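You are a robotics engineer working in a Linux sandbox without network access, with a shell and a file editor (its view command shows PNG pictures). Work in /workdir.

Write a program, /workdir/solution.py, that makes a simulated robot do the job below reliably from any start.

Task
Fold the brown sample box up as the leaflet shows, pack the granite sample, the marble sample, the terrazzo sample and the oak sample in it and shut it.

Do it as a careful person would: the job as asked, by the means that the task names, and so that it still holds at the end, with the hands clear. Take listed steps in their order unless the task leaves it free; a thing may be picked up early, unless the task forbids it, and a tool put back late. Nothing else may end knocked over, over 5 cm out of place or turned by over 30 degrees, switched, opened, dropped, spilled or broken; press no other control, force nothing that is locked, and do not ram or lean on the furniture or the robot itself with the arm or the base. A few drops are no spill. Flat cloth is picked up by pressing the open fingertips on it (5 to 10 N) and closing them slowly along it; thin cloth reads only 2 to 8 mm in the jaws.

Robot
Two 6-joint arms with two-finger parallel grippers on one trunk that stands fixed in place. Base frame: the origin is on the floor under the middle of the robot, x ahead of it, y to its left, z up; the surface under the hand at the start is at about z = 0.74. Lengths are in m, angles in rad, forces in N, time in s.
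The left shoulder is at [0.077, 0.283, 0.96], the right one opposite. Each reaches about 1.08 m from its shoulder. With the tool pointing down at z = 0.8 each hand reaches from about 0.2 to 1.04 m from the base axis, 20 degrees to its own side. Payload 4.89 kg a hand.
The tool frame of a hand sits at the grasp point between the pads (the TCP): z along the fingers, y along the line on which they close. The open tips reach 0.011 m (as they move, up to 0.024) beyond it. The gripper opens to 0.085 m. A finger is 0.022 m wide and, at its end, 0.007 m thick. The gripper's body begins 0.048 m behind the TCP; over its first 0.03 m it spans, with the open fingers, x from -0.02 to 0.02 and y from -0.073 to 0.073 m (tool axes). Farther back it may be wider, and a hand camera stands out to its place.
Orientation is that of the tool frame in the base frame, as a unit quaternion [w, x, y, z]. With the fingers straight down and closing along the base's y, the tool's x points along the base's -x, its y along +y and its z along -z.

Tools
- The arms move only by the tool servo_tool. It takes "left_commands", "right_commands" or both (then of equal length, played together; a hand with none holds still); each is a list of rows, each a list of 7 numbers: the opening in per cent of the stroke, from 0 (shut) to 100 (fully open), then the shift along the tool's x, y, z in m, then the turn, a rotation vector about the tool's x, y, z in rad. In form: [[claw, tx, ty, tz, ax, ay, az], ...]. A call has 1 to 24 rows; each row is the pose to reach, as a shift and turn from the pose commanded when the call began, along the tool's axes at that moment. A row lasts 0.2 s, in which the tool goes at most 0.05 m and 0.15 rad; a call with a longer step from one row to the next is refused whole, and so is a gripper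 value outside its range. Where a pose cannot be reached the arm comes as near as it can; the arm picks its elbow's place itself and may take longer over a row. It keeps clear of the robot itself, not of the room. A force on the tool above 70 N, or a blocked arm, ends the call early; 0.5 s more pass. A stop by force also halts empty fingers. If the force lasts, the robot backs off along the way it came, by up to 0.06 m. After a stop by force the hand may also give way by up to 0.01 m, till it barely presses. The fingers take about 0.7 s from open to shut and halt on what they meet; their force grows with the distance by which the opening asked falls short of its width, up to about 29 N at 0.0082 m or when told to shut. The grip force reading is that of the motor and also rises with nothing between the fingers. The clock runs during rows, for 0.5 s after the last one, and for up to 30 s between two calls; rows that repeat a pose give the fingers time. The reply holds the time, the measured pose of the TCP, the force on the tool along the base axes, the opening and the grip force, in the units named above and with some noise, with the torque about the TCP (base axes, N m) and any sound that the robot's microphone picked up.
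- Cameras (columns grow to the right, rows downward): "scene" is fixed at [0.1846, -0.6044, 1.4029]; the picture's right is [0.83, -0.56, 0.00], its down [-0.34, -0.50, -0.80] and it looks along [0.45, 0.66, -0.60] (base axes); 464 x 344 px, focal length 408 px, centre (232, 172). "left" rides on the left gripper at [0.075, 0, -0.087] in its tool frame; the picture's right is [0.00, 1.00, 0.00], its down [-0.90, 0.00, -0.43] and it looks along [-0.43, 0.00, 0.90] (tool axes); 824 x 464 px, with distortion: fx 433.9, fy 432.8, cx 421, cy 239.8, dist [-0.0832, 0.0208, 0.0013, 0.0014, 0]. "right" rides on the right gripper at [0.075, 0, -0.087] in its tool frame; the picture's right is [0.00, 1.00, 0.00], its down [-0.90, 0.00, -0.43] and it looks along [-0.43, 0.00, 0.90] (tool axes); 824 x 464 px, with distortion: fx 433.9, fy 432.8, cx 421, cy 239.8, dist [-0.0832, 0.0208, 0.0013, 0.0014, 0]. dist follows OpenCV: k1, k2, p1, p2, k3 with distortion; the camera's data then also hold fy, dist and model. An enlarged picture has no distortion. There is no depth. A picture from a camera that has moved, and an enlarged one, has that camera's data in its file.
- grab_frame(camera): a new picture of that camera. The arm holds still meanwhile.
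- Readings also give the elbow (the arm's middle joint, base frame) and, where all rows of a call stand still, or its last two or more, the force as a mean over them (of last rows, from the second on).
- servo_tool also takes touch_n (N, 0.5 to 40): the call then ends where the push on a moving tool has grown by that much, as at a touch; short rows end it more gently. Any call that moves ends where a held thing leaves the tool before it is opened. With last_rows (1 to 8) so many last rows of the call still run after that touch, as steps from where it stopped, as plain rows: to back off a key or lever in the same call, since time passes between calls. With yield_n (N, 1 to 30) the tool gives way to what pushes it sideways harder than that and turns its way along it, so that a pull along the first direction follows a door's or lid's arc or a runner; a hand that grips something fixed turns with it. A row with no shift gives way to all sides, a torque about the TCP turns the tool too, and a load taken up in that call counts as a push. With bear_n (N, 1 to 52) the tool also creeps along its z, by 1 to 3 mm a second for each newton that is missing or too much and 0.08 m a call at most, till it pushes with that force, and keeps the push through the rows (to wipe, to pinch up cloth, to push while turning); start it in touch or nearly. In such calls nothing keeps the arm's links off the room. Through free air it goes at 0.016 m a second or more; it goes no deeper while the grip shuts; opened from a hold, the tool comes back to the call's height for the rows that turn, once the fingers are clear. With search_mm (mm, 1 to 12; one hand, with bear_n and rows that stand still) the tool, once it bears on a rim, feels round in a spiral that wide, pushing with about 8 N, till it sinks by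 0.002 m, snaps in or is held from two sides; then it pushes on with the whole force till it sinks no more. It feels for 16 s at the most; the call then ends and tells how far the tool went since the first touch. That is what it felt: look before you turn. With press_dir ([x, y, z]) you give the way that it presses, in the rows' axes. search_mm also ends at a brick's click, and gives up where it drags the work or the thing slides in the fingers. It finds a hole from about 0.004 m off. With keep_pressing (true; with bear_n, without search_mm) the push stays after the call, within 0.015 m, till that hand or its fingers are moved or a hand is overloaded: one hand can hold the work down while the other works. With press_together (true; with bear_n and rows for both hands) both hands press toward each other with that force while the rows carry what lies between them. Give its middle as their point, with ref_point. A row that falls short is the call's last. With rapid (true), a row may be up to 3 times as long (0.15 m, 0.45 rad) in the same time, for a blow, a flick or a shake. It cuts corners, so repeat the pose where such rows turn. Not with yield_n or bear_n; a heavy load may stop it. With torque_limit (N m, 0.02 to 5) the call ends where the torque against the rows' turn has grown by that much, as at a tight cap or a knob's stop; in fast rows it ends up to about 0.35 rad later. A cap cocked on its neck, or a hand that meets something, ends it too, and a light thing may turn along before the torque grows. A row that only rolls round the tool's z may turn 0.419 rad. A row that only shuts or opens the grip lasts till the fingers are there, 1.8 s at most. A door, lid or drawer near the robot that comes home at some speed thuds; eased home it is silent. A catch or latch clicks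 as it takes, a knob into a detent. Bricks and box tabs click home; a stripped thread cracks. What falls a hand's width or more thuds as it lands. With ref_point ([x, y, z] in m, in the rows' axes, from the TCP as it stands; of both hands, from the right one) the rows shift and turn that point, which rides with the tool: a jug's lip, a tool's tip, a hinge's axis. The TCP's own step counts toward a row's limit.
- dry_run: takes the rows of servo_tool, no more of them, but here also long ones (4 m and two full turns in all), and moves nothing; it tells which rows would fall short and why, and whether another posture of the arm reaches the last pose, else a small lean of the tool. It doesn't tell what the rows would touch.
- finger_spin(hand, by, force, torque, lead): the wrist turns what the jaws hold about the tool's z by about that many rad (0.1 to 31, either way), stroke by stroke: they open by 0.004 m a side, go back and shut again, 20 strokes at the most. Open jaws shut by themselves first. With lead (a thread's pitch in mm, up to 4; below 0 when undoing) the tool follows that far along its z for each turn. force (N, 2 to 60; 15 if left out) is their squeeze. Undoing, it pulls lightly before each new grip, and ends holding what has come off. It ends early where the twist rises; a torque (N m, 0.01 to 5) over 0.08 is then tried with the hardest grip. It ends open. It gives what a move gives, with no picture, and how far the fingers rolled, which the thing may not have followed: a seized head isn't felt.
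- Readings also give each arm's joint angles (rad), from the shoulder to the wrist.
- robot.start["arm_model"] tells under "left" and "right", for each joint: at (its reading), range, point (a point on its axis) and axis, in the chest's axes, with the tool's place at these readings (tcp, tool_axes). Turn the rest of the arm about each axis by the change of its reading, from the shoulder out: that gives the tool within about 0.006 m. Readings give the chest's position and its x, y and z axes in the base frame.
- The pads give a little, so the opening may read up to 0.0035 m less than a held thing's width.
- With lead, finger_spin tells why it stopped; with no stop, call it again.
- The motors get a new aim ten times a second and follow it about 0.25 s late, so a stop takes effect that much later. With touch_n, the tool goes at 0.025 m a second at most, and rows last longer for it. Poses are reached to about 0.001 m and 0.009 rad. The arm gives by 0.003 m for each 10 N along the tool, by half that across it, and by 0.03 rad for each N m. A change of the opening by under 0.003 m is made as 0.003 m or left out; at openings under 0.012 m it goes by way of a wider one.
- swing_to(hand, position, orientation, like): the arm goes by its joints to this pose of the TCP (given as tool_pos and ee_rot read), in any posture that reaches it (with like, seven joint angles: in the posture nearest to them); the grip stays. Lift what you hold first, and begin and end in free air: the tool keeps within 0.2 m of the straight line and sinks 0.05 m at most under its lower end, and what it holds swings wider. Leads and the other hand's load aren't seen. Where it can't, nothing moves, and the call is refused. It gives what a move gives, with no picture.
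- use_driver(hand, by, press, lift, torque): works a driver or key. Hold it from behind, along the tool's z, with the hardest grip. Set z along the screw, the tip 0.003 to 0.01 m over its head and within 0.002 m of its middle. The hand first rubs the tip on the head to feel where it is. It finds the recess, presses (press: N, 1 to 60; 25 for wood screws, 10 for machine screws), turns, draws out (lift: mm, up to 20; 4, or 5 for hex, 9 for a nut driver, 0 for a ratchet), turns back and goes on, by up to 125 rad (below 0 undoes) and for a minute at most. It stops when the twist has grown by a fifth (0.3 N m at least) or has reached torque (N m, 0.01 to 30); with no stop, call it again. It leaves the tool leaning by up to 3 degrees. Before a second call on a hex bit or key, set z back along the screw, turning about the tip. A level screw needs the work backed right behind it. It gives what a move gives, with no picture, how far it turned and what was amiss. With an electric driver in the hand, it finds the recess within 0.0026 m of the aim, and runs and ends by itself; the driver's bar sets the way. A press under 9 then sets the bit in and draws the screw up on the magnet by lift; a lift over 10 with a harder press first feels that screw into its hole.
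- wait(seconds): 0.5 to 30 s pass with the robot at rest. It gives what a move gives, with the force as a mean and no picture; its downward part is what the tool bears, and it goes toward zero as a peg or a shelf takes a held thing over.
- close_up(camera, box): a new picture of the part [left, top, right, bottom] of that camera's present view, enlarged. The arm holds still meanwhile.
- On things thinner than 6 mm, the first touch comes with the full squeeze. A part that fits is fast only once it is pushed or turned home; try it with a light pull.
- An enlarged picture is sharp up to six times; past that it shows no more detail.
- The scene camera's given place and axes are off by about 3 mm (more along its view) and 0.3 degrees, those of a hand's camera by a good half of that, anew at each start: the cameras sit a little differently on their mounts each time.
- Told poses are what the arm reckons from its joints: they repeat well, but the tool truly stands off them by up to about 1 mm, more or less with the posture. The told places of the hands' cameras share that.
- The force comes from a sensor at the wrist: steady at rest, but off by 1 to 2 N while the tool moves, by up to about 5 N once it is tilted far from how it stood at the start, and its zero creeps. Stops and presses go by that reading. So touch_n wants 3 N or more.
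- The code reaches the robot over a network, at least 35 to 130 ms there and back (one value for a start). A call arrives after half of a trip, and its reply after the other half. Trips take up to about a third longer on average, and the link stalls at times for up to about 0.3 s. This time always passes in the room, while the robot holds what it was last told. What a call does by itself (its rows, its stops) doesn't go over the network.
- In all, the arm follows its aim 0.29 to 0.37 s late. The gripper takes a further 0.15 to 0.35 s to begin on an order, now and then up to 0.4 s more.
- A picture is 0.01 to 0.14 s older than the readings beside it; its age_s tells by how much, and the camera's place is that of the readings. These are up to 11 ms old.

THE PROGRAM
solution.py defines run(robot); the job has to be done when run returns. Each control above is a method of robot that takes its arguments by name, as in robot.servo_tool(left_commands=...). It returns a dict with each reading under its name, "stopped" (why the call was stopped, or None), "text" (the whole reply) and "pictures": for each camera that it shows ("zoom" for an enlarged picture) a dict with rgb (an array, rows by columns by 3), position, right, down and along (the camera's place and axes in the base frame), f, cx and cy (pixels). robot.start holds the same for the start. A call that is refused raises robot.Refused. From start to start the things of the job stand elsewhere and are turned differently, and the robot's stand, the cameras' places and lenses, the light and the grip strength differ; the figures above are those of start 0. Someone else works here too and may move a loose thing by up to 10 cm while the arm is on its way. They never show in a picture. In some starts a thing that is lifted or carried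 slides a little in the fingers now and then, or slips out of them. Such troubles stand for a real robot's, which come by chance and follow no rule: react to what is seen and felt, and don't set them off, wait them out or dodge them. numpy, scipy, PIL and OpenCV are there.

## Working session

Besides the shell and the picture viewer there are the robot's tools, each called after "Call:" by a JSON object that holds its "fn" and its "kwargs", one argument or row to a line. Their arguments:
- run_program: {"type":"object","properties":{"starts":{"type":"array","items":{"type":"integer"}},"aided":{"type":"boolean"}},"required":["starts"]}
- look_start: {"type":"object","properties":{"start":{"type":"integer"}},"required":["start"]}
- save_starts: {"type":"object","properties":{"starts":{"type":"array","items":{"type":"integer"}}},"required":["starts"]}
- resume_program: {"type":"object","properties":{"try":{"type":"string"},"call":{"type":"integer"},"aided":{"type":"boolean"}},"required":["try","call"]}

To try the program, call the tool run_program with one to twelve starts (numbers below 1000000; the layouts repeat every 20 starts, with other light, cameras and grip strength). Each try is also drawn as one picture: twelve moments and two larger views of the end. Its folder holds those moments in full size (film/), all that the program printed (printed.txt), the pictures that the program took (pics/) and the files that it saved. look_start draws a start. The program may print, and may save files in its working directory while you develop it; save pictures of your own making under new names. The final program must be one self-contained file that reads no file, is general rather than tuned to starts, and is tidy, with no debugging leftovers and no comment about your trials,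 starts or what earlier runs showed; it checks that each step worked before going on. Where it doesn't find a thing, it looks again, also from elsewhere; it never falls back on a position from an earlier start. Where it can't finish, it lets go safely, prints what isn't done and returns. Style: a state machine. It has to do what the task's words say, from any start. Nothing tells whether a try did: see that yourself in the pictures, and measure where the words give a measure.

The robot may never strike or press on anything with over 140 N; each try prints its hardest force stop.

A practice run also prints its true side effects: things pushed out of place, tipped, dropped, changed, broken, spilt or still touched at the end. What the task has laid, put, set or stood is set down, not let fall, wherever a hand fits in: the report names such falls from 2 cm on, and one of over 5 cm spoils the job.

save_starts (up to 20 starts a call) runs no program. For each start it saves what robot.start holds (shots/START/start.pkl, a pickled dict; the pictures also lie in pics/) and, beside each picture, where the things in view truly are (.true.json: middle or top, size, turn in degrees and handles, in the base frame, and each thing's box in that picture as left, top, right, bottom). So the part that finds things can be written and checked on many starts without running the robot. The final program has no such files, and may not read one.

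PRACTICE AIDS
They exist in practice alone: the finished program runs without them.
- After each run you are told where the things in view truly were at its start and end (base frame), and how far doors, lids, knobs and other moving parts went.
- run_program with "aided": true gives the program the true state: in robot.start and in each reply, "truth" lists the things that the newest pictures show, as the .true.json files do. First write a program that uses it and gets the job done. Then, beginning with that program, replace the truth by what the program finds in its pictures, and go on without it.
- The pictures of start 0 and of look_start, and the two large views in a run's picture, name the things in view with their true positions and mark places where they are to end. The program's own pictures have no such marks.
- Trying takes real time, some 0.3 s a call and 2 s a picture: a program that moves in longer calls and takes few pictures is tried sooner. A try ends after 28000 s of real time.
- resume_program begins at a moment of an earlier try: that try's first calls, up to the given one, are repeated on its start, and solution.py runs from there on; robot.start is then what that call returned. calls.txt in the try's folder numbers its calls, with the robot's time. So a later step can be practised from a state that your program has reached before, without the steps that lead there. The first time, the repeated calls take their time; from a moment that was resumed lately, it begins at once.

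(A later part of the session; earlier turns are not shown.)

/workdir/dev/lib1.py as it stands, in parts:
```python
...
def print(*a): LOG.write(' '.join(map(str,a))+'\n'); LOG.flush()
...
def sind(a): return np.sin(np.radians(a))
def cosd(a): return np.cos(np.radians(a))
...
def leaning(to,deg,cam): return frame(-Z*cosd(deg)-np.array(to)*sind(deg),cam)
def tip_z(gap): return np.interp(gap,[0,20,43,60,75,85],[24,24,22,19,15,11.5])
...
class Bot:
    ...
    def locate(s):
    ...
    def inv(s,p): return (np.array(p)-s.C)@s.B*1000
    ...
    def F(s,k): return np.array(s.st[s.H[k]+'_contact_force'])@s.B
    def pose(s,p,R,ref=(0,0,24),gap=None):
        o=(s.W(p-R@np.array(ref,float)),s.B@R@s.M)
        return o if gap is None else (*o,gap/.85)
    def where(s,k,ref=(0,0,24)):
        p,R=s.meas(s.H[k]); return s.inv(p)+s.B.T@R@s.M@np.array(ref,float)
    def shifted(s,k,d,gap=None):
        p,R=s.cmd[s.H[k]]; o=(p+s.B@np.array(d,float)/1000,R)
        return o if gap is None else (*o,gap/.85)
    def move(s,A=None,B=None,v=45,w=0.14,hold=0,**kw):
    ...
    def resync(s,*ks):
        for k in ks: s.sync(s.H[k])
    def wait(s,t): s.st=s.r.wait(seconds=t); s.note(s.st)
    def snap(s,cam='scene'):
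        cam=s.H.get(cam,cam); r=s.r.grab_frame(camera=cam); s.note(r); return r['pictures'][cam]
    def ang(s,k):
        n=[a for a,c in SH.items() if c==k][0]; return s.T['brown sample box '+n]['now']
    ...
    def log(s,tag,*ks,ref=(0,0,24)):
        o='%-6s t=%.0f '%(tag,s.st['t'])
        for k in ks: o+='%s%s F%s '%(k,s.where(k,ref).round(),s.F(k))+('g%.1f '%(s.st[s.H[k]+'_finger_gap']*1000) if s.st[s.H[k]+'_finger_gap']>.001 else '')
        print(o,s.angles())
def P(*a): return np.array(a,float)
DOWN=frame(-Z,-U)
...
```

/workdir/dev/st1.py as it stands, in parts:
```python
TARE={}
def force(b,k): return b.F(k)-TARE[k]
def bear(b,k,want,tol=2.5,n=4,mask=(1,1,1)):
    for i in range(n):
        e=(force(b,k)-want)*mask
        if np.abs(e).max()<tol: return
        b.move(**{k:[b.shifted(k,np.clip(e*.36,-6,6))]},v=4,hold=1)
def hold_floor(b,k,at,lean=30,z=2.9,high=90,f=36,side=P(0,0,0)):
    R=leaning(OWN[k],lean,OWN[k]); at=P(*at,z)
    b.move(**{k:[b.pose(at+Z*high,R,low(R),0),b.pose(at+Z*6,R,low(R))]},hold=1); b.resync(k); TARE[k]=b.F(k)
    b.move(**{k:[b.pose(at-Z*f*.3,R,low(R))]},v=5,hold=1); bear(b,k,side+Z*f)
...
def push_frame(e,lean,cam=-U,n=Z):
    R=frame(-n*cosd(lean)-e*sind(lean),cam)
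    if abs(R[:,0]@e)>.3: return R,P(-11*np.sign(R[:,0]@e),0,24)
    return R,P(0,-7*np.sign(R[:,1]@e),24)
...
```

View /workdir/start0/pics/000_scene.png

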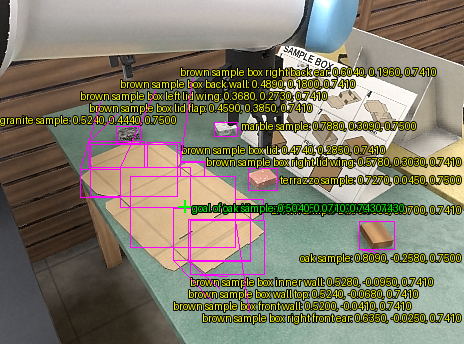

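```bash
cd /workdir && ls runs/013_start16 runs/013_start16/* | head -60; cat runs/013_start16/log.txt | tail -50; tail -30 runs/013_start16/calls.txt | cut -c1-150; cat runs/014_start6/log.txt
```

```text
runs/013_start16/calls.txt
runs/013_start16/film.png
runs/013_start16/log.txt
runs/013_start16/printed.txt
runs/013_start16/solution.py

runs/013_start16:
calls.txt
film
film.png
log.txt
pics
printed.txt
solution.py

runs/013_start16/film:
00_0s.png
01_8s.png
02_29s.png
03_42s.png
04_54s.png
05_74s.png
06_85s.png
07_104s.png
08_124s.png
09_141s.png
10_177s.png
11_195s.png

runs/013_start16/pics:
000_left.json
000_left.png
000_right.json
000_right.png
000_scene.json
000_scene.png
002_scene.json
002_scene.png
003_left.json
003_left.png
16
hold   t=10 B[ 0. 15.  8.] F[-6.2 -0.4 37. ]   |[-0. -1.] y4
hold   t=12 B[ 0. 15.  8.] F[-6.2 -0.9 37.1]   |[-0. -1.] y4
bite   t=17 A[141. -30.   1.] F[12.3  1.3  1.5]   |[-0. -1.] y4
bite   t=18 A[141. -30.   1.] F[14.3  0.9  0.9]   |[-0. -1.] y4
pry    t=19 A[139. -30.  10.] F[14.8 -1.1 -0.6]  Rs=11 |[-0. -1.] y4
pry    t=22 A[127. -30.  34.] F[11.3 -2.4  4.7]  Rs=44 |[-0. -1.] y4
rest   t=24  Rs=17 |[-0. -1.] y4
fold   t=37 A[ 68. -30.  29.] F[ 4.2 -0.7  1.6]  Rs=133 |[-0. -1.] y4
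set    t=40  Rs=78 |[-0. -1.] y4
hold   t=44 B[ 0. 15.  8.] F[ 3.7 -1.7 36.8]  Rs=78 |[-0. -1.] y4
bite   t=48 A[-140.  -29.    1.] F[-11.8  -0.7   8.8]  Rs=78 |[-0. -1.] y4
bite   t=50 A[-140.  -29.    1.] F[-15.6  -1.4   2.6]  Rs=78 |[-0. -1.] y4
pry    t=51 A[-139.  -30.    9.] F[-14.3  -1.5  -1.1]  Rs=78 Ls=10 |[-0. -1.] y4
pry    t=54 A[-126.  -30.   35.] F[-13.4  -5.    6.9]  Rs=78 Ls=44 |[ 1. -1.] y4
rest   t=56  Rs=78 Ls=18 |[ 1. -1.] y4
fold   t=69 A[-67. -29.  29.] F[-2.3 -0.4  2.7]  Rs=78 Ls=133 |[-0. -1.] y4
set    t=71  Rs=78 Ls=78 |[-0. -1.] y4
sides  t=74  Rs=78 Ls=78 |[-0. -1.] y4
pinch  t=80 B[-91.  30.  29.] F[ 0.7 -0.4  1.8] g2.9  Rs=78 Ls=90 |[1. 1.] y5
ear    t=91 A[-62. -59.  30.] F[ 0.7 -1.   0.4]  Rs=78 Ls=90 Lfe=152 |[0. 0.] y5
set    t=94  Rs=78 Ls=90 Lfe=90 |[0. 0.] y5
pinch  t=104 B[91. 30. 29.] F[-0.2 -0.9  2.6] g2.9  Rs=90 Ls=78 |[0. 0.] y5
ear    t=115 A[ 62. -59.  30.] F[-0.3 -0.7  0.5]  Rs=90 Ls=78 Rfe=151 Lfe=90 |[0. 0.] y5
set    t=118  Rs=90 Ls=78 Rfe=89 Lfe=90 |[0. 0.] y5
pinch  t=130 A[ 93. -30.  29.] F[-0.2 -0.7  1.2] g2.9  Rs=90 Rfe=89 Lfe=90 |[ 1. -0.] y5
ear    t=141 B[63. 59. 30.] F[-0.3  0.5  0.3]  Rs=90 Ls=78 Rfe=89 Lfe=90 Rbe=150 |[ 1. -1.] y5
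set    t=144  Rs=90 Rfe=89 Lfe=90 Rbe=88 |[ 1. -0.] y5
pinch  t=153 A[-91. -30.  28.] F[-1.2 -1.4  2.8] g2.9  Ls=89 Rfe=88 Lfe=89 |[ 1. -0.] y4
ear    t=164 B[-62.  59.  30.] F[0.8 0.7 0.4]  Rs=78 Ls=90 Rfe=88 Lfe=89 Rbe=88 Lbe=150 |[0. 0.] y5
set    t=167  Ls=90 Lfe=89 Rbe=88 Lbe=88 |[ 1. -0.] y5
ears   t=170  Ls=78 Rfe=88 Lfe=89 Rbe=88 Lbe=88 |[ 1. -0.] y5
hold   t=180 B[ 1. 30.  8.] F[-1.2  2.8 35.3]  Rs=78 Ls=78 Rfe=88 Lfe=89 Rbe=88 Lbe=88 |[0. 0.] y5
bite   t=186 A[  -0. -189.    1.] F[ 0.3 -7.9  2. ]  Rs=78 Ls=78 Rfe=88 Lfe=89 Rbe=88 Lbe=88 |[0. 0.] y5
bite   t=188 A[   0. -189.    1.] F[ 0.4 -9.5  2.4]  Rs=78 Ls=78 Rfe=88 Lfe=89 Rbe=88 Lbe=88 |[0. 0.] y5
pry    t=190 A[   0. -187.   22.] F[ 0.1 -9.4  0.8]  Rs=78 Ls=78 Rfe=88 Lfe=89 Rbe=88 Lbe=88 F=6 T=6 I=6 |[0. 0.] y5
pry    t=194 A[  -0. -171.   54.] F[-0.4 -0.3  0.1]  Rs=78 Ls=78 Rfe=88 Lfe=89 Rbe=88 Lbe=88 |[0. 0.] y5
rest   t=195  Rs=78 Ls=78 Rfe=88 Lfe=89 Rbe=88 Lbe=88 |[0. 0.] y5
47 115.3 s wait
48 118.2 s servo_tool
49 120.6 s servo_tool
50 123.7 s servo_tool
51 127.4 s servo_tool
52 129.8 s servo_tool
53 130.9 s servo_tool
54 134.7 s servo_tool
55 141.3 s wait
56 144.2 s servo_tool
57 146.6 s servo_tool
58 148.1 s servo_tool
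59 150.2 s servo_tool
60 152.8 s servo_tool
61 153.9 s servo_tool
62 157.7 s servo_tool
63 164.3 s wait
64 167.2 s servo_tool
65 169.6 s servo_tool
66 172.8 s servo_tool
67 176.6 s servo_tool
68 178.3 s servo_tool
69 179.7 s servo_tool
70 183.6 s servo_tool
71 185.7 s servo_tool
72 186.9 s servo_tool
73 188.0 s servo_tool
74 189.9 s servo_tool
75 193.6 s servo_tool
76 194.9 s servo_tool
hold   t=14 B[ 0. 16.  8.] F[-7.   0.4 41.2]   |[0. 0.] y141
bite   t=21 A[140. -40.   1.] F[20.8 -0.9  0.8]   |[0. 0.] y141
  th 0.1 N 21.2 T -0.6  r 48.8 h 1.0
  th 4.0 N 18.9 T 2.1  r 48.2 h 0.9
  th 9.9 N 19.2 T 4.0  r 47.8 h 1.1
  th 13.6 N 17.5 T 5.0  r 47.6 h 1.2
  th 0.1 N 0.4 T 0.1  r 38.3 h 13.8
  th 0.1 N 0.1 T 0.5  r 38.3 h 17.5
  th 0.1 N 0.4 T 0.4  r 37.1 h 20.4
  th 0.1 N 0.6 T 0.6  r 37.5 h 20.9
end    t=28   |[-1.  1.] y141
hold   t=34 B[-0. 16.  8.] F[ 6.3 -1.6 41.5]   |[-1.  1.] y141
bite   t=43 A[-137.  -41.    0.] F[-19.3   0.8   1.2]   |[-1.  1.] y141
  th 0.1 N 19.7 T -0.7  r 45.9 h 0.4
  th 5.0 N 19.6 T 2.3  r 45.6 h 0.8
  th 9.9 N 19.0 T 4.1  r 45.4 h 0.7
  th 13.7 N 18.9 T 5.3  r 45.1 h 1.0
  th 18.2 N 17.7 T 5.4  r 45.1 h 1.5
  th 22.9 N 16.5 T 5.6  r 45.3 h 1.4
  th 27.5 N 15.9 T 5.6  r 45.3 h 1.7
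  th 27.6 N 14.9 T 5.0  r 45.4 h 1.8
  th 28.5 N 11.3 T 5.3  r 45.7 h 1.8
  th 28.2 N 9.1 T 4.4  r 45.9 h 1.9
  th 28.4 N 7.0 T 4.8  r 46.1 h 2.0
  th 10.6 N 0.1 T 0.8  r 42.4 h 18.0
end    t=55  Rs=11 |[0. 0.] y141
```

View /workdir/runs/013_start16/film.png

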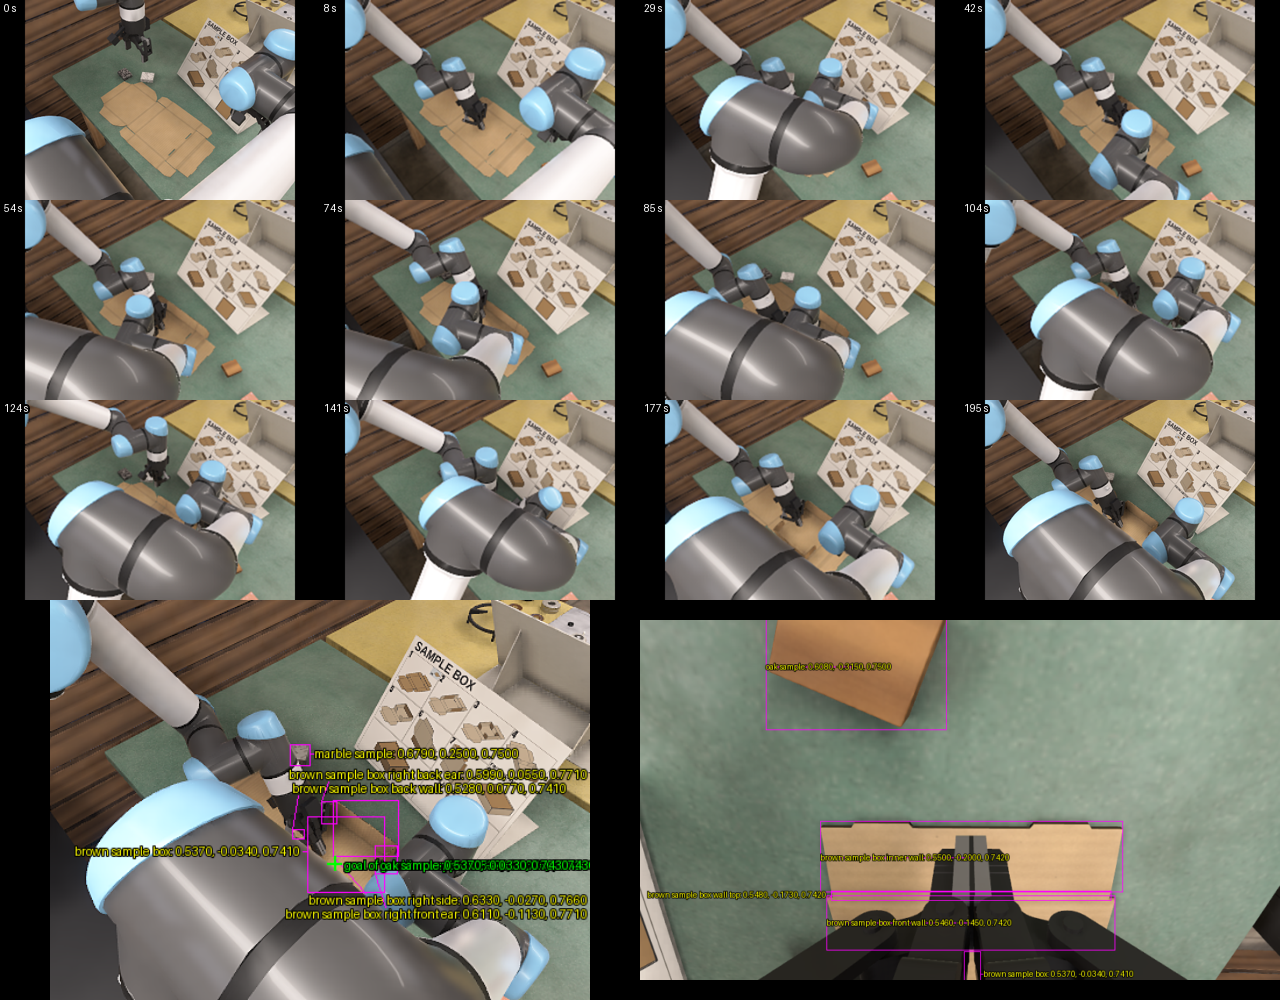

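```bash
cd /workdir && python3 -c "
import json,glob
d=json.load(open(glob.glob('shots/16/pics/*scene.true.json')[0]))
for t in (d if isinstance(d,list) else d['things']): print({k:v for k,v in t.items() if k not in('box',)})
" | cut -c1-420; ls *.png dev/*.png 2>/dev/null; cat runs/013_start16/printed.txt | head
```

```text
{'name': 'brown sample box', 'centre': [0.535, -0.033, 0.741], 'size': [0.183, 0.173, 0.003], 'yaw': 4.0, 'tilt': 0, 'foot_top_z': [0.74, 0.743]}
{'name': 'granite sample', 'centre': [0.609, 0.339, 0.75], 'size': [0.048, 0.06, 0.02], 'yaw': -3.0, 'tilt': 0, 'foot_top_z': [0.74, 0.76]}
{'name': 'brown sample box inside', 'top': [0.535, -0.032, 0.743], 'size': [0.156, 0.136], 'yaw': 4.0}
{'name': 'marble sample', 'centre': [0.678, 0.249, 0.75], 'size': [0.048, 0.06, 0.02], 'yaw': 40.0, 'tilt': 0, 'foot_top_z': [0.74, 0.76]}
{'name': 'terrazzo sample', 'centre': [0.556, -0.441, 0.75], 'size': [0.048, 0.06, 0.02], 'yaw': -10.0, 'tilt': 0, 'foot_top_z': [0.74, 0.76]}
{'name': 'oak sample', 'centre': [0.608, -0.315, 0.75], 'size': [0.048, 0.06, 0.02], 'yaw': 70.0, 'tilt': 0, 'foot_top_z': [0.74, 0.76]}
{'name': 'brown sample box lid', 'centre': [0.519, 0.183, 0.741], 'moves': 'turns', 'axis': [1.0, 0.07, 0.0], 'pivot': [0.525, 0.102, 0.741], 'now': 0.0, 'shut_open': [90.0, 0.0]}
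{'name': 'brown sample box inner wall', 'centre': [0.547, -0.2, 0.741], 'handles': [[0.548, -0.216, 0.741]], 'moves': 'turns', 'axis': [-1.0, -0.07, 0.0], 'pivot': [0.545, -0.175, 0.741], 'now': 0.0, 'shut_open': [90.0, 0.0]}
{'name': 'brown sample box back wall', 'centre': [0.527, 0.078, 0.741], 'moves': 'turns', 'axis': [1.0, 0.07, 0.0], 'pivot': [0.529, 0.053, 0.741], 'now': -0.0, 'shut_open': [90.0, 0.0]}
{'name': 'brown sample box right lid wing', 'centre': [0.625, 0.194, 0.741], 'handles': [[0.638, 0.206, 0.741]], 'moves': 'turns', 'axis': [0.07, -1.0, 0.0], 'pivot': [0.606, 0.19, 0.741], 'now': 0.0, 'shut_open': [90.0, 0.0]}
{'name': 'brown sample box wall top', 'centre': [0.545, -0.172, 0.741], 'moves': 'turns', 'axis': [-1.0, -0.07, 0.0], 'pivot': [0.545, -0.169, 0.741], 'now': -0.0, 'shut_open': [90.0, 0.0]}
{'name': 'brown sample box right back ear', 'centre': [0.643, 0.085, 0.741], 'handles': [[0.637, 0.106, 0.741]], 'moves': 'turns', 'axis': [1.0, 0.07, 0.0], 'pivot': [0.645, 0.058, 0.741], 'now': 0.0, 'shut_open': [90.0, 0.0]}
{'name': 'brown sample box front wall', 'centre': [0.543, -0.144, 0.741], 'moves': 'turns', 'axis': [-1.0, -0.07, 0.0], 'pivot': [0.541, -0.12, 0.741], 'now': -0.0, 'shut_open': [90.0, 0.0]}
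{'name': 'brown sample box left lid wing', 'centre': [0.413, 0.179, 0.741], 'handles': [[0.398, 0.189, 0.741]], 'moves': 'turns', 'axis': [-0.07, 1.0, 0.0], 'pivot': [0.432, 0.177, 0.741], 'now': 0.0, 'shut_open': [90.0, 0.0]}
{'name': 'brown sample box right front ear', 'centre': [0.659, -0.137, 0.741], 'handles': [[0.656, -0.16, 0.741]], 'moves': 'turns', 'axis': [-1.0, -0.07, 0.0], 'pivot': [0.657, -0.108, 0.741], 'now': -0.0, 'shut_open': [90.0, 0.0]}
{'name': 'brown sample box left back ear', 'centre': [0.411, 0.068, 0.741], 'handles': [[0.419, 0.09, 0.741]], 'moves': 'turns', 'axis': [1.0, 0.07, 0.0], 'pivot': [0.412, 0.041, 0.741], 'now': 0.0, 'shut_open': [90.0, 0.0]}
```

```bash
cd /workdir && cat > dev/st2.py <<'EOF'
def dirv(e,t): return e*cosd(t)+Z*sind(t)
def pry2(b,k,O,e,L,cam,top=42,f=19,high=70,sink=3,step=None):
    R,ref=push_frame(e,2.3,cam); O=P(*O[:2],0)
    b.move(**{k:[b.pose(O+e*(L+8)+Z*high,R,ref,0),b.pose(O+e*(L+6)+Z*5,R,ref)]},hold=1); b.resync(k); TARE[k]=b.F(k)
    b.move(**{k:[b.pose(O+e*(L+4)-Z*.8,R,ref),b.pose(O+e*(L-f*.45)-Z*.8,R,ref)]},v=3,hold=1); b.log('bite',k,ref=ref)
    bear(b,k,e*f+Z*2,tol=1.6); b.log('bite',k,ref=ref)
    d=b.where(k,ref)-b.inv(b.cmd[b.H[k]][0]+b.cmd[b.H[k]][1]@b.M@ref/1000); give=d@e+sink
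    Le=L-give; t0=0
    for ts in np.array_split(np.linspace(4,top,int(top/4)),step or 2):
        b.move(**{k:[b.shifted(k,Le*(dirv(e,t)-dirv(e,t0))+Z*4*(sind(t)-sind(t0))) for t in ts]},v=5); b.log('pry',k,ref=ref); t0=ts[-1]
    b.move(**{k:[b.shifted(k,dirv(e,top)*(give+2)),b.shifted(k,dirv(e,top)*(give+2)+e*30)]},v=10)
def front_up(b):
    b.move(A=[b.pose(P(0,-200,90),DOWN,gap=0)])
    hold_floor(b,'B',(0,45),side=-V*0,f=42); b.log('hold','B')
    pry2(b,'A',P(0,-139,0),-V,51,-U,top=60,step=6); b.log('rest')
    e=-V; R,ref=push_frame(e,30,-V)
    b.move(A=[b.pose(P(0,-205,40),R,ref),b.pose(P(0,-198,12),R,ref)],hold=1); b.log('under','A',ref=ref)
    def at(a,ph): return P(0,-86.5,1.45)+52*dirv(e,a)+38*dirv(e,a+ph)-1.45*dirv(e,a+ph+90)
    p=at(0,18); p[2]=13
    b.move(A=[b.pose(p,R,ref)],v=6); b.log('under','A',ref=ref)
    for a,ph in((5,28),(15,33),(30,33),(45,33),(60,31),(75,30),(90,30)):
        R,ref=push_frame(e,30*max(0,1-a/70),-V)
        b.move(A=[b.pose(at(a,ph),R,ref)],v=8); b.log('lift','A',ref=ref)
    b.wait(3)
    b.move(A=[b.pose(at(a,30),R,ref) for a in(75,60)]+[b.pose(at(60,30)+e*45+Z*10,R,ref)],v=15); b.log('rest')
EOF
cat > dev/e7.py <<'EOF'
def run(robot):
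    b=Bot(robot); b.snap('scene'); b.locate(); front_up(b); b.snap('scene'); b.snap('A')
EOF
cat dev/lib1.py dev/st1.py dev/st2.py dev/e7.py > solution.py
```

```text
(no output)
```

Call:
{"fn": "resume_program", "kwargs": {
  "try": "013_start16",
  "call": 65,
  "aided": true
}}

```text
start 16: the program ran to its end; ended at 219 s after 30 calls; force stops 0; side effects: sb box is still touched; picture: runs/015_start16/film.png
truly, at the start (base frame, m): brown sample box middle [0.535, -0.033, 0.741], turned 4.0 degrees; granite sample middle [0.609, 0.339, 0.75], turned -3.0 degrees; brown sample box inside top [0.535, -0.032, 0.743], turned 4.0 degrees; marble sample middle [0.678, 0.249, 0.75], turned 40.0 degrees; terrazzo sample middle [0.556, -0.441, 0.75], turned -10.0 degrees; oak sample middle [0.608, -0.315, 0.75], turned 70.0 degrees; brown sample box lid middle [0.519, 0.183, 0.741], turned to 0.0 degrees (shut 90.0, open 0.0); brown sample box inner wall middle [0.547, -0.2, 0.741], turned to 0.0 degrees (shut 90.0, open 0.0); brown sample box back wall middle [0.527, 0.078, 0.741], turned to -0.0 degrees (shut 90.0, open 0.0); brown sample box right lid wing middle [0.625, 0.194, 0.741], turned to 0.0 degrees (shut 90.0, open 0.0); brown sample box wall top middle [0.545, -0.172, 0.741], turned to -0.0 degrees (shut 90.0, open 0.0); brown sample box right back ear middle [0.643, 0.085, 0.741], turned to 0.0 degrees (shut 90.0, open 0.0); brown sample box front wall middle [0.543, -0.144, 0.741], turned to -0.0 degrees (shut 90.0, open 0.0); brown sample box left lid wing middle [0.413, 0.179, 0.741], turned to 0.0 degrees (shut 90.0, open 0.0); brown sample box right front ear middle [0.659, -0.137, 0.741], turned to -0.0 degrees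 (shut 90.0, open 0.0); brown sample box left back ear middle [0.411, 0.068, 0.741], turned to 0.0 degrees (shut 90.0, open 0.0)
truly, at the end (base frame, m): brown sample box middle [0.537, -0.034, 0.741], turned 5.0 degrees; granite sample middle [0.609, 0.339, 0.75], turned -3.0 degrees; brown sample box inside top [0.537, -0.032, 0.743], turned 5.0 degrees; marble sample middle [0.679, 0.25, 0.75], turned 39.0 degrees; terrazzo sample middle [0.556, -0.441, 0.75], turned -10.0 degrees; oak sample middle [0.608, -0.315, 0.75], turned 70.0 degrees; brown sample box back wall middle [0.528, 0.077, 0.741], turned to 0.3 degrees (shut 90.0, open 0.0); brown sample box right back ear middle [0.599, 0.056, 0.771], turned to 87.9 degrees (shut 90.0, open 0.0); brown sample box left back ear middle [0.461, 0.045, 0.771], turned to 88.1 degrees (shut 90.0, open 0.0); brown sample box right side middle [0.633, -0.026, 0.766], turned to 78.3 degrees (shut 90.0, open 0.0); brown sample box left side middle [0.44, -0.041, 0.766], turned to 78.1 degrees (shut 90.0, open 0.0); brown sample box inner wall middle [0.55, -0.2, 0.742], turned to 0.0 degrees (shut 90.0, open 0.0); brown sample box wall top middle [0.548, -0.172, 0.742], turned to -0.0 degrees (shut 90.0, open 0.0); brown sample box front wall middle [0.546, -0.144, 0.742], turned to -0.0 degrees (shut 90.0, open 0.0); brown sample box right front ear middle [0.611, -0.112, 0.771], turned to 88.5 degrees (shut 90.0, open 0.0); brown sample box left front ear middle [0.476, -0.122, 0.772], turned to 89.4 degrees (shut 90.0, open 0.0)
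truly, parts that move: brown sample box lid turns from 90 (shut) to 0 (open) degrees: 0 at the start, -0.1 to 0 on the way, 0 at the end; brown sample box inner wall turns from 90 (shut) to 0 (open) degrees: 0 at the start, 0 to 0 on the way, 0 at the end; brown sample box back wall turns from 90 (shut) to 0 (open) degrees: -0 at the start, -0.1 to 0.3 on the way, 0.3 at the end; brown sample box right lid wing turns from 90 (shut) to 0 (open) degrees: 0 at the start, 0 to 0 on the way, 0 at the end; brown sample box wall top turns from 90 (shut) to 0 (open) degrees: -0 at the start, -0 to -0 on the way, -0 at the end; brown sample box right back ear turns from 90 (shut) to 0 (open) degrees: 0 at the start, -0.1 to 149.5 on the way, 87.9 at the end; brown sample box front wall turns from 90 (shut) to 0 (open) degrees: -0 at the start, -0 to -0 on the way, -0 at the end; brown sample box left lid wing turns from 90 (shut) to 0 (open) degrees: 0 at the start, 0 to 0 on the way, 0 at the end
```

```bash
cd /workdir && cat runs/015_start16/log.txt | sed 's/Rs=78 Ls=78 Rfe=88 Lfe=89 Rbe=88 Lbe=88//'
```

```text
hold   t=181 B[ 1. 35.  7.] F[ 0.3 -0.  43. ]   |[0. 0.] y5
bite   t=186 A[  -0. -187.    0.] F[ -2.3 -16.1   2.3]   |[0. 0.] y5
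bite   t=188 A[  -0. -186.    0.] F[  1.1 -18.9   2. ]   |[0. 1.] y5
pry    t=189 A[  -1. -179.    9.] F[-0.  -0.6 -0.2]   |[0. 1.] y5
pry    t=191 A[  -1. -176.   18.] F[-0.5 -1.1  0.2]   |[0. 1.] y5
pry    t=192 A[  -1. -171.   27.] F[-0.4 -1.   0. ]   |[0. 1.] y5
pry    t=193 A[  -1. -168.   32.] F[-0.  -0.5  0.2]   |[0. 1.] y5
pry    t=194 A[  -1. -164.   36.] F[-0.1 -0.6  0. ]   |[0. 1.] y5
pry    t=196 A[  -0. -159.   40.] F[ 0.  -0.9  0.1]   |[0. 1.] y5
rest   t=197   |[0. 1.] y5
under  t=201 A[  -1. -198.   13.] F[-0.5 -1.6  0.2]   |[0. 1.] y5
under  t=202 A[  -1. -175.   13.] F[-0.4 -1.5 -0.2]   |[0. 1.] y5
lift   t=204 A[  -0. -171.   26.] F[-0.5 -1.7 -0.4]   |[0. 1.] y5
lift   t=205 A[  -0. -163.   42.] F[-0.3 -1.4  0.1]   |[0. 1.] y5
lift   t=206 A[  -0. -151.   61.] F[ 0.  -1.2  0. ]   |[0. 1.] y5
lift   t=208 A[  -1. -133.   76.] F[-0.5 -1.  -0.1]   |[0. 1.] y5
lift   t=210 A[  -0. -114.   85.] F[-0.2 -0.5  0.2]   |[0. 1.] y5
lift   t=211 A[ -1. -92.  89.] F[-0.  -0.6  0.4]   |[0. 0.] y5
lift   t=212 A[ -1. -69.  88.] F[ 0.4 -0.4  0.5]   |[0. 0.] y5
rest   t=218   |[0. 0.] y5
```

```bash
cd /workdir && cat > dev/e8.py <<'EOF'
def run(robot):
    b=Bot(robot); b.snap('scene'); b.locate()
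    b.move(A=[b.pose(P(0,-200,90),DOWN,gap=0)])
    hold_floor(b,'B',(0,45),f=42); k='A'; e=-V; O=P(0,-139,0); L=51
    for cam,f in((-U,19),(-U,12),(-V,19),(-V,12)):
        print(cam,f)
        R,ref=push_frame(e,2.3,cam)
        b.move(**{k:[b.pose(O+e*(L+8)+Z*30,R,ref,0),b.pose(O+e*(L+6)+Z*5,R,ref)]},hold=1); b.resync(k); TARE[k]=b.F(k)
        b.move(**{k:[b.pose(O+e*(L+4)-Z*.8,R,ref),b.pose(O+e*(L-f*.35)-Z*.8,R,ref)]},v=3,hold=1)
        bear(b,k,e*f+Z*2,tol=1.6)
        def rep():
            a,t,i=[b.ang(n) for n in'FTI']; tip=P(0,-86.5,1.45)+49*dirv(e,a)+6.8*dirv(e,a+t)+47.7*dirv(e,a+t+i); th=a+t+i
            d=dirv(e,th); n=dirv(e,th+90); F=force(b,k); p=b.where(k,ref)-tip
            print('  %.1f %.1f %.1f N %.1f T %.1f  r %.1f h %.1f'%(a,t,i,F@d,-F@n,p@d,p@n+1.45),b.where(k,ref)); return th
        rep(); t0=0
        for t in (2,4,6,9,12,16,20,24):
            b.move(**{k:[b.shifted(k,44*(dirv(e,t)-dirv(e,t0)))]},v=5); t0=t
            if rep()<1 and t>4: break
        b.move(**{k:[b.shifted(k,e*20)]},v=10)
EOF
cat dev/lib1.py dev/st1.py dev/st2.py dev/e8.py > solution.py
```

```text
(no output)
```

Call:
{"fn": "resume_program", "kwargs": {
  "try": "013_start16",
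  "call": 65,
  "aided": true
}}

```text
start 16: the program ran to its end; ended at 246 s after 61 calls; force stops 0; side effects: sb box is still touched; picture: runs/016_start16/film.png
truly, at the start (base frame, m): brown sample box middle [0.535, -0.033, 0.741], turned 4.0 degrees; granite sample middle [0.609, 0.339, 0.75], turned -3.0 degrees; brown sample box inside top [0.535, -0.032, 0.743], turned 4.0 degrees; marble sample middle [0.678, 0.249, 0.75], turned 40.0 degrees; terrazzo sample middle [0.556, -0.441, 0.75], turned -10.0 degrees; oak sample middle [0.608, -0.315, 0.75], turned 70.0 degrees; brown sample box lid middle [0.519, 0.183, 0.741], turned to 0.0 degrees (shut 90.0, open 0.0); brown sample box inner wall middle [0.547, -0.2, 0.741], turned to 0.0 degrees (shut 90.0, open 0.0); brown sample box back wall middle [0.527, 0.078, 0.741], turned to -0.0 degrees (shut 90.0, open 0.0); brown sample box right lid wing middle [0.625, 0.194, 0.741], turned to 0.0 degrees (shut 90.0, open 0.0); brown sample box wall top middle [0.545, -0.172, 0.741], turned to -0.0 degrees (shut 90.0, open 0.0); brown sample box right back ear middle [0.643, 0.085, 0.741], turned to 0.0 degrees (shut 90.0, open 0.0); brown sample box front wall middle [0.543, -0.144, 0.741], turned to -0.0 degrees (shut 90.0, open 0.0); brown sample box left lid wing middle [0.413, 0.179, 0.741], turned to 0.0 degrees (shut 90.0, open 0.0); brown sample box right front ear middle [0.659, -0.137, 0.741], turned to -0.0 degrees (shut 90.0, open 0.0); brown sample box left back ear middle [0.411, 0.068, 0.741], turned to 0.0 degrees (shut 90.0, open 0.0)
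truly, at the end (base frame, m): brown sample box middle [0.537, -0.032, 0.741], turned 5.0 degrees; granite sample middle [0.609, 0.339, 0.75], turned -3.0 degrees; brown sample box inside top [0.537, -0.03, 0.743], turned 5.0 degrees; marble sample middle [0.679, 0.25, 0.75], turned 39.0 degrees; oak sample middle [0.608, -0.315, 0.75], turned 70.0 degrees; brown sample box inner wall middle [0.55, -0.198, 0.742], turned to 0.6 degrees (shut 90.0, open 0.0); brown sample box back wall middle [0.528, 0.079, 0.741], turned to 0.3 degrees (shut 90.0, open 0.0); brown sample box right back ear middle [0.599, 0.057, 0.771], turned to 87.8 degrees (shut 90.0, open 0.0); brown sample box left back ear middle [0.461, 0.046, 0.771], turned to 88.1 degrees (shut 90.0, open 0.0); brown sample box wall top middle [0.548, -0.171, 0.742], turned to 0.4 degrees (shut 90.0, open 0.0); brown sample box right side middle [0.633, -0.024, 0.766], turned to 78.3 degrees (shut 90.0, open 0.0); brown sample box left side middle [0.44, -0.04, 0.766], turned to 78.1 degrees (shut 90.0, open 0.0); brown sample box front wall middle [0.546, -0.143, 0.741], turned to -0.0 degrees (shut 90.0, open 0.0); brown sample box right front ear middle [0.611, -0.11, 0.771], turned to 88.4 degrees (shut 90.0, open 0.0); brown sample box left front ear middle [0.476, -0.121, 0.772], turned to 89.4 degrees (shut 90.0, open 0.0); brown sample box lid middle [0.519, 0.184, 0.742], turned to -0.3 degrees (shut 90.0, open 0.0)
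truly, parts that move: brown sample box lid turns from 90 (shut) to 0 (open) degrees: 0 at the start, -0.3 to 0 on the way, -0.3 at the end; brown sample box inner wall turns from 90 (shut) to 0 (open) degrees: 0 at the start, 0 to 10.8 on the way, 0.6 at the end; brown sample box back wall turns from 90 (shut) to 0 (open) degrees: -0 at the start, -0 to 0.3 on the way, 0.3 at the end; brown sample box right lid wing turns from 90 (shut) to 0 (open) degrees: 0 at the start, 0 to 0 on the way, 0 at the end; brown sample box wall top turns from 90 (shut) to 0 (open) degrees: -0 at the start, -0 to 10.5 on the way, 0.4 at the end; brown sample box right back ear turns from 90 (shut) to 0 (open) degrees: 0 at the start, 0 to 87.9 on the way, 87.8 at the end; brown sample box front wall turns from 90 (shut) to 0 (open) degrees: -0 at the start, -0.1 to 3.6 on the way, -0 at the end; brown sample box left lid wing turns from 90 (shut) to 0 (open) degrees: 0 at the start, 0 to 0 on the way, 0 at the end
```

```bash
cd /workdir && cat $(ls -d runs/* | tail -1)/log.txt
```

```text
[-1. -0. -0.] 19
  -0.0 -0.0 -0.0 N 18.4 T -1.6  r -4.4 h 0.4 [  -0.3 -185.6    0.4]
  -0.0 0.2 0.2 N 17.6 T -0.3  r -4.5 h 0.4 [  -0.4 -185.5    0.8]
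  -0.0 1.0 1.1 N 17.3 T 0.2  r -4.7 h 0.5 [  -0.2 -185.3    2.2]
  -0.0 1.9 2.0 N 17.4 T 0.5  r -4.6 h 0.7 [  -0.2 -185.3    3.9]
  -0.0 3.4 3.6 N 16.7 T 0.8  r -4.9 h 0.6 [  -0.4 -184.9    6.3]
  -0.0 4.6 4.8 N 17.2 T 1.3  r -5.1 h 0.7 [  -0.3 -184.4    8.2]
  -0.1 6.6 6.9 N 17.1 T 1.8  r -5.4 h 1.2 [  -0.3 -183.5   11.7]
  -0.0 8.6 8.9 N 17.2 T 2.5  r -5.2 h 1.4 [  -0.3 -182.8   15.2]
  -0.1 10.5 10.8 N 16.7 T 2.9  r -5.3 h 1.8 [  -0.3 -181.6   18.3]
[-1. -0. -0.] 12
  0.1 0.5 0.7 N 12.8 T -1.1  r -4.3 h -0.9 [   0.4 -185.8    0.2]
  0.7 0.5 0.7 N 11.6 T 0.9  r -4.2 h -1.0 [   0.4 -185.8    1.2]
  1.5 0.7 0.7 N 11.4 T 0.8  r -4.4 h -0.8 [   0.1 -185.6    2.9]
  1.7 1.4 1.2 N 13.0 T 1.2  r -4.7 h -0.5 [   0.2 -185.3    4.5]
  2.1 2.0 1.8 N 13.3 T 1.3  r -4.7 h -0.6 [   0.4 -185.3    6.1]
  2.1 3.4 3.1 N 12.1 T 1.8  r -4.8 h -0.4 [   0.2 -184.9    8.5]
  2.4 5.0 4.6 N 12.1 T 1.9  r -4.8 h -0.1 [   0.3 -184.4   11.8]
  2.6 7.2 6.9 N 12.8 T 2.4  r -5.1 h 0.1 [   0.3 -183.3   15.8]
  2.6 8.6 8.3 N 12.8 T 3.3  r -5.1 h 0.4 [   0.2 -182.6   18.2]
[-0. -1. -0.] 19
  -0.0 0.2 0.4 N 17.6 T -3.0  r -2.4 h -0.2 [   0.6 -187.7    0.3]
  0.2 0.2 0.4 N 17.7 T 0.8  r -2.5 h -0.1 [   0.7 -187.6    0.7]
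  0.9 0.3 0.4 N 17.6 T 0.9  r -2.3 h -0.0 [   0.4 -187.7    2.1]
  1.4 0.7 0.5 N 17.5 T 1.1  r -2.4 h 0.1 [   0.6 -187.6    3.6]
  2.0 1.5 1.2 N 17.0 T 1.6  r -2.7 h 0.0 [   0.7 -187.3    5.8]
  2.0 3.0 2.8 N 20.7 T 2.1  r -2.7 h 0.3 [   0.5 -186.9    8.7]
  0.4 6.4 6.2 N 19.1 T 3.0  r -2.9 h 0.4 [   0.7 -186.1   11.6]
  -0.0 8.9 8.9 N 19.0 T 3.4  r -3.0 h 0.7 [   0.6 -185.    15.4]
  -0.0 10.5 10.7 N 18.9 T 4.2  r -3.0 h 0.7 [   0.7 -184.2   18.1]
[-0. -1. -0.] 12
  0.0 0.5 0.6 N 9.8 T -1.2  r -2.6 h -0.4 [   0.5 -187.4    0.5]
  0.2 0.5 0.6 N 9.5 T 0.5  r -2.6 h -0.3 [   0.5 -187.4    0.9]
  1.2 0.5 0.6 N 9.8 T 0.7  r -3.0 h -0.3 [   0.5 -187.     2.7]
  1.9 0.5 0.6 N 9.8 T 0.8  r -2.9 h -0.1 [   0.2 -187.1    4.1]
  2.8 1.2 0.8 N 9.2 T 1.3  r -2.9 h -0.1 [   0.6 -187.     6.6]
  3.2 2.3 1.9 N 10.3 T 1.1  r -2.9 h 0.2 [   0.3 -186.8    9.3]
  3.3 3.7 3.3 N 12.6 T 1.8  r -3.1 h 0.3 [   0.3 -186.3   11.9]
  3.6 5.6 5.1 N 12.4 T 2.3  r -2.9 h 0.1 [   0.5 -185.8   15.4]
  3.6 7.5 7.0 N 13.6 T 2.7  r -3.1 h 0.4 [   0.2 -184.8   18.7]
```

```bash
cd /workdir && cat > dev/st2.py <<'EOF'
def dirv(e,t): return e*cosd(t)+Z*sind(t)
def pry(b,k,O,e,L,cam=-U,top=42,f=18,high=70):
    R,ref=push_frame(e,2.3,cam); O=P(*O[:2],0)
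    for attempt in range(3):
        b.move(**{k:[b.pose(O+e*(L+8)+Z*high,R,ref,0),b.pose(O+e*(L+6)+Z*5,R,ref)]},hold=1); b.resync(k); TARE[k]=b.F(k)
        b.move(**{k:[b.pose(O+e*(L+5)-Z*1.7,R,ref)]},v=3,hold=1); bear(b,k,Z*4.5,tol=1.3,mask=Z); b.log('table',k,ref=ref)
        b.move(**{k:[b.shifted(k,-e*(5+f*.4))]},v=3,hold=1)
        bear(b,k,e*f,tol=1.6,mask=np.abs(e)); b.log('bite',k,ref=ref)
        Le=L-f*.36; t0=0
        for ts in (np.arange(2,21,2.),np.linspace(23,top,int((top-20)/3))):
            b.move(**{k:[b.shifted(k,Le*(dirv(e,t)-dirv(e,t0))+Z*(min(t,4)-min(t0,4))*.4+Z*3*(sind(t)-sind(t0))) for t in ts]},v=5); b.log('pry',k,ref=ref); t0=ts[-1]
            held=force(b,k)@dirv(e,t0)>6
            if not held: break
        b.move(**{k:[b.shifted(k,dirv(e,t0)*(f*.4+3)),b.shifted(k,dirv(e,t0)*(f*.4+3)+e*30)]},v=10)
        if held: return True
        high=30
def front_up(b):
    b.move(A=[b.pose(P(0,-200,90),DOWN,gap=0)])
    hold_floor(b,'B',(0,45),side=-V*0,f=42); b.log('hold','B')
    pry(b,'A',P(0,-139,0),-V,51,-V,top=60); b.log('rest')
    e=-V; R,ref=push_frame(e,30,-V)
    b.move(A=[b.pose(P(0,-198,12),R,ref)],hold=1); b.log('under','A',ref=ref)
    def at(a,ph): return P(0,-86.5,1.45)+52*dirv(e,a)+38*dirv(e,a+ph)-1.45*dirv(e,a+ph+90)
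    p=at(0,18); p[2]=13
    b.move(A=[b.pose(p,R,ref)],v=6); b.log('under','A',ref=ref)
    for a,ph in((5,28),(15,33),(30,33),(45,33),(60,31),(75,30),(90,30)):
        R,ref=push_frame(e,30*max(0,1-a/70),-V)
        b.move(A=[b.pose(at(a,ph),R,ref)],v=8); b.log('lift','A',ref=ref)
    b.wait(3)
    b.move(A=[b.pose(at(a,30),R,ref) for a in(75,60)]+[b.pose(at(60,30)+e*45+Z*10,R,ref)],v=15); b.log('rest')
def roll(b,u=0):
    H=P(u,-83.1,50.45); e=-V
    def inner(p,lean,g):
        R=leaning(-V,lean,-U); s=np.sign(R[:,1]@V); return b.pose(p,R,P(0,s*g/2,tip_z(g)),g)
    def outer(v,z,lean,g):
        R=leaning(-V,lean,-U); s=np.sign(R[:,1]@V); return b.pose(P(u,v,z),R,P(0,-s*g/2,tip_z(g)),g)
    b.move(A=[inner(P(u,-150,75),25,45)],hold=2); b.resync('A')
    for ph in(-20,10,30,50,70,90):
        p=H+33*dirv(e,90+ph)-3*dirv(e,180+ph)-V*7*max(0,cosd(ph+25))
        b.move(A=[inner(p,25,45)],v=8); b.log('r%d'%ph,'A')
    for v,z,l,g in((-89,33,12,45),(-89,33,0,45),(-89,30,0,37),(-89,27,0,30),(-89,18,0,30),(-88.5,16,0,22),(-88.3,16,0,15),(-90.5,16,0,5)):
        b.move(A=[outer(v,z,l,g)],v=5,hold=3); b.log('roll','A')
    b.wait(2); b.move(A=[b.shifted('A',Z*0,gap=30)],hold=3); b.log('open','A'); b.move(A=[b.shifted('A',Z*70)],v=15); b.log('done')
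EOF
cat > dev/e7.py <<'EOF'
def run(robot):
    b=Bot(robot); b.snap('scene'); b.locate(); front_up(b); roll(b); b.snap('A')
EOF
cat dev/lib1.py dev/st1.py dev/st2.py dev/e7.py > solution.py
```

```text
(no output)
```

Call:
{"fn": "resume_program", "kwargs": {
  "try": "013_start16",
  "call": 65,
  "aided": true
}}

```text
start 16: the program ran to its end; ended at 249 s after 42 calls; force stops 0; side effects: sb box is still touched; sb box inner is still touched; picture: runs/017_start16/film.png
truly, at the start (base frame, m): brown sample box middle [0.535, -0.033, 0.741], turned 4.0 degrees; granite sample middle [0.609, 0.339, 0.75], turned -3.0 degrees; brown sample box inside top [0.535, -0.032, 0.743], turned 4.0 degrees; marble sample middle [0.678, 0.249, 0.75], turned 40.0 degrees; terrazzo sample middle [0.556, -0.441, 0.75], turned -10.0 degrees; oak sample middle [0.608, -0.315, 0.75], turned 70.0 degrees; brown sample box lid middle [0.519, 0.183, 0.741], turned to 0.0 degrees (shut 90.0, open 0.0); brown sample box inner wall middle [0.547, -0.2, 0.741], turned to 0.0 degrees (shut 90.0, open 0.0); brown sample box back wall middle [0.527, 0.078, 0.741], turned to -0.0 degrees (shut 90.0, open 0.0); brown sample box right lid wing middle [0.625, 0.194, 0.741], turned to 0.0 degrees (shut 90.0, open 0.0); brown sample box wall top middle [0.545, -0.172, 0.741], turned to -0.0 degrees (shut 90.0, open 0.0); brown sample box right back ear middle [0.643, 0.085, 0.741], turned to 0.0 degrees (shut 90.0, open 0.0); brown sample box front wall middle [0.543, -0.144, 0.741], turned to -0.0 degrees (shut 90.0, open 0.0); brown sample box left lid wing middle [0.413, 0.179, 0.741], turned to 0.0 degrees (shut 90.0, open 0.0); brown sample box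 right front ear middle [0.659, -0.137, 0.741], turned to -0.0 degrees (shut 90.0, open 0.0); brown sample box left back ear middle [0.411, 0.068, 0.741], turned to 0.0 degrees (shut 90.0, open 0.0)
truly, at the end (base frame, m): brown sample box middle [0.537, -0.033, 0.741], turned 5.0 degrees; granite sample middle [0.609, 0.339, 0.75], turned -3.0 degrees; brown sample box inside top [0.537, -0.032, 0.743], turned 5.0 degrees; marble sample middle [0.679, 0.25, 0.75], turned 39.0 degrees; terrazzo sample middle [0.556, -0.441, 0.75], turned -10.0 degrees; oak sample middle [0.608, -0.315, 0.75], turned 70.0 degrees; brown sample box inner wall middle [0.545, -0.136, 0.818], turned to 20.2 degrees (shut 90.0, open 0.0); brown sample box wall top middle [0.545, -0.137, 0.791], turned to 4.4 degrees (shut 90.0, open 0.0); brown sample box back wall middle [0.528, 0.077, 0.742], turned to 0.4 degrees (shut 90.0, open 0.0); brown sample box right back ear middle [0.599, 0.056, 0.771], turned to 87.8 degrees (shut 90.0, open 0.0); brown sample box left back ear middle [0.461, 0.045, 0.771], turned to 88.1 degrees (shut 90.0, open 0.0); brown sample box front wall middle [0.545, -0.128, 0.765], turned to 70.2 degrees (shut 90.0, open 0.0); brown sample box left front ear middle [0.476, -0.122, 0.772], turned to 89.7 degrees (shut 90.0, open 0.0); brown sample box right front ear middle [0.611, -0.111, 0.771], turned to 88.7 degrees (shut 90.0, open 0.0); brown sample box right side middle [0.633, -0.025, 0.766], turned to 78.2 degrees (shut 90.0, open 0.0); brown sample box left side middle [0.441, -0.041, 0.766], turned to 78.0 degrees (shut 90.0, open 0.0)
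truly, parts that move: brown sample box lid turns from 90 (shut) to 0 (open) degrees: 0 at the start, 0 to 0 on the way, 0 at the end; brown sample box inner wall turns from 90 (shut) to 0 (open) degrees: 0 at the start, 0 to 48 on the way, 20.2 at the end; brown sample box back wall turns from 90 (shut) to 0 (open) degrees: -0 at the start, -0 to 0.4 on the way, 0.4 at the end; brown sample box right lid wing turns from 90 (shut) to 0 (open) degrees: 0 at the start, 0 to 0 on the way, 0 at the end; brown sample box wall top turns from 90 (shut) to 0 (open) degrees: -0 at the start, -0.7 to 14.9 on the way, 4.4 at the end; brown sample box right back ear turns from 90 (shut) to 0 (open) degrees: 0 at the start, 0 to 87.9 on the way, 87.8 at the end; brown sample box front wall turns from 90 (shut) to 0 (open) degrees: -0 at the start, -0.1 to 88 on the way, 70.2 at the end; brown sample box left lid wing turns from 90 (shut) to 0 (open) degrees: 0 at the start, 0 to 0 on the way, 0 at the end
```

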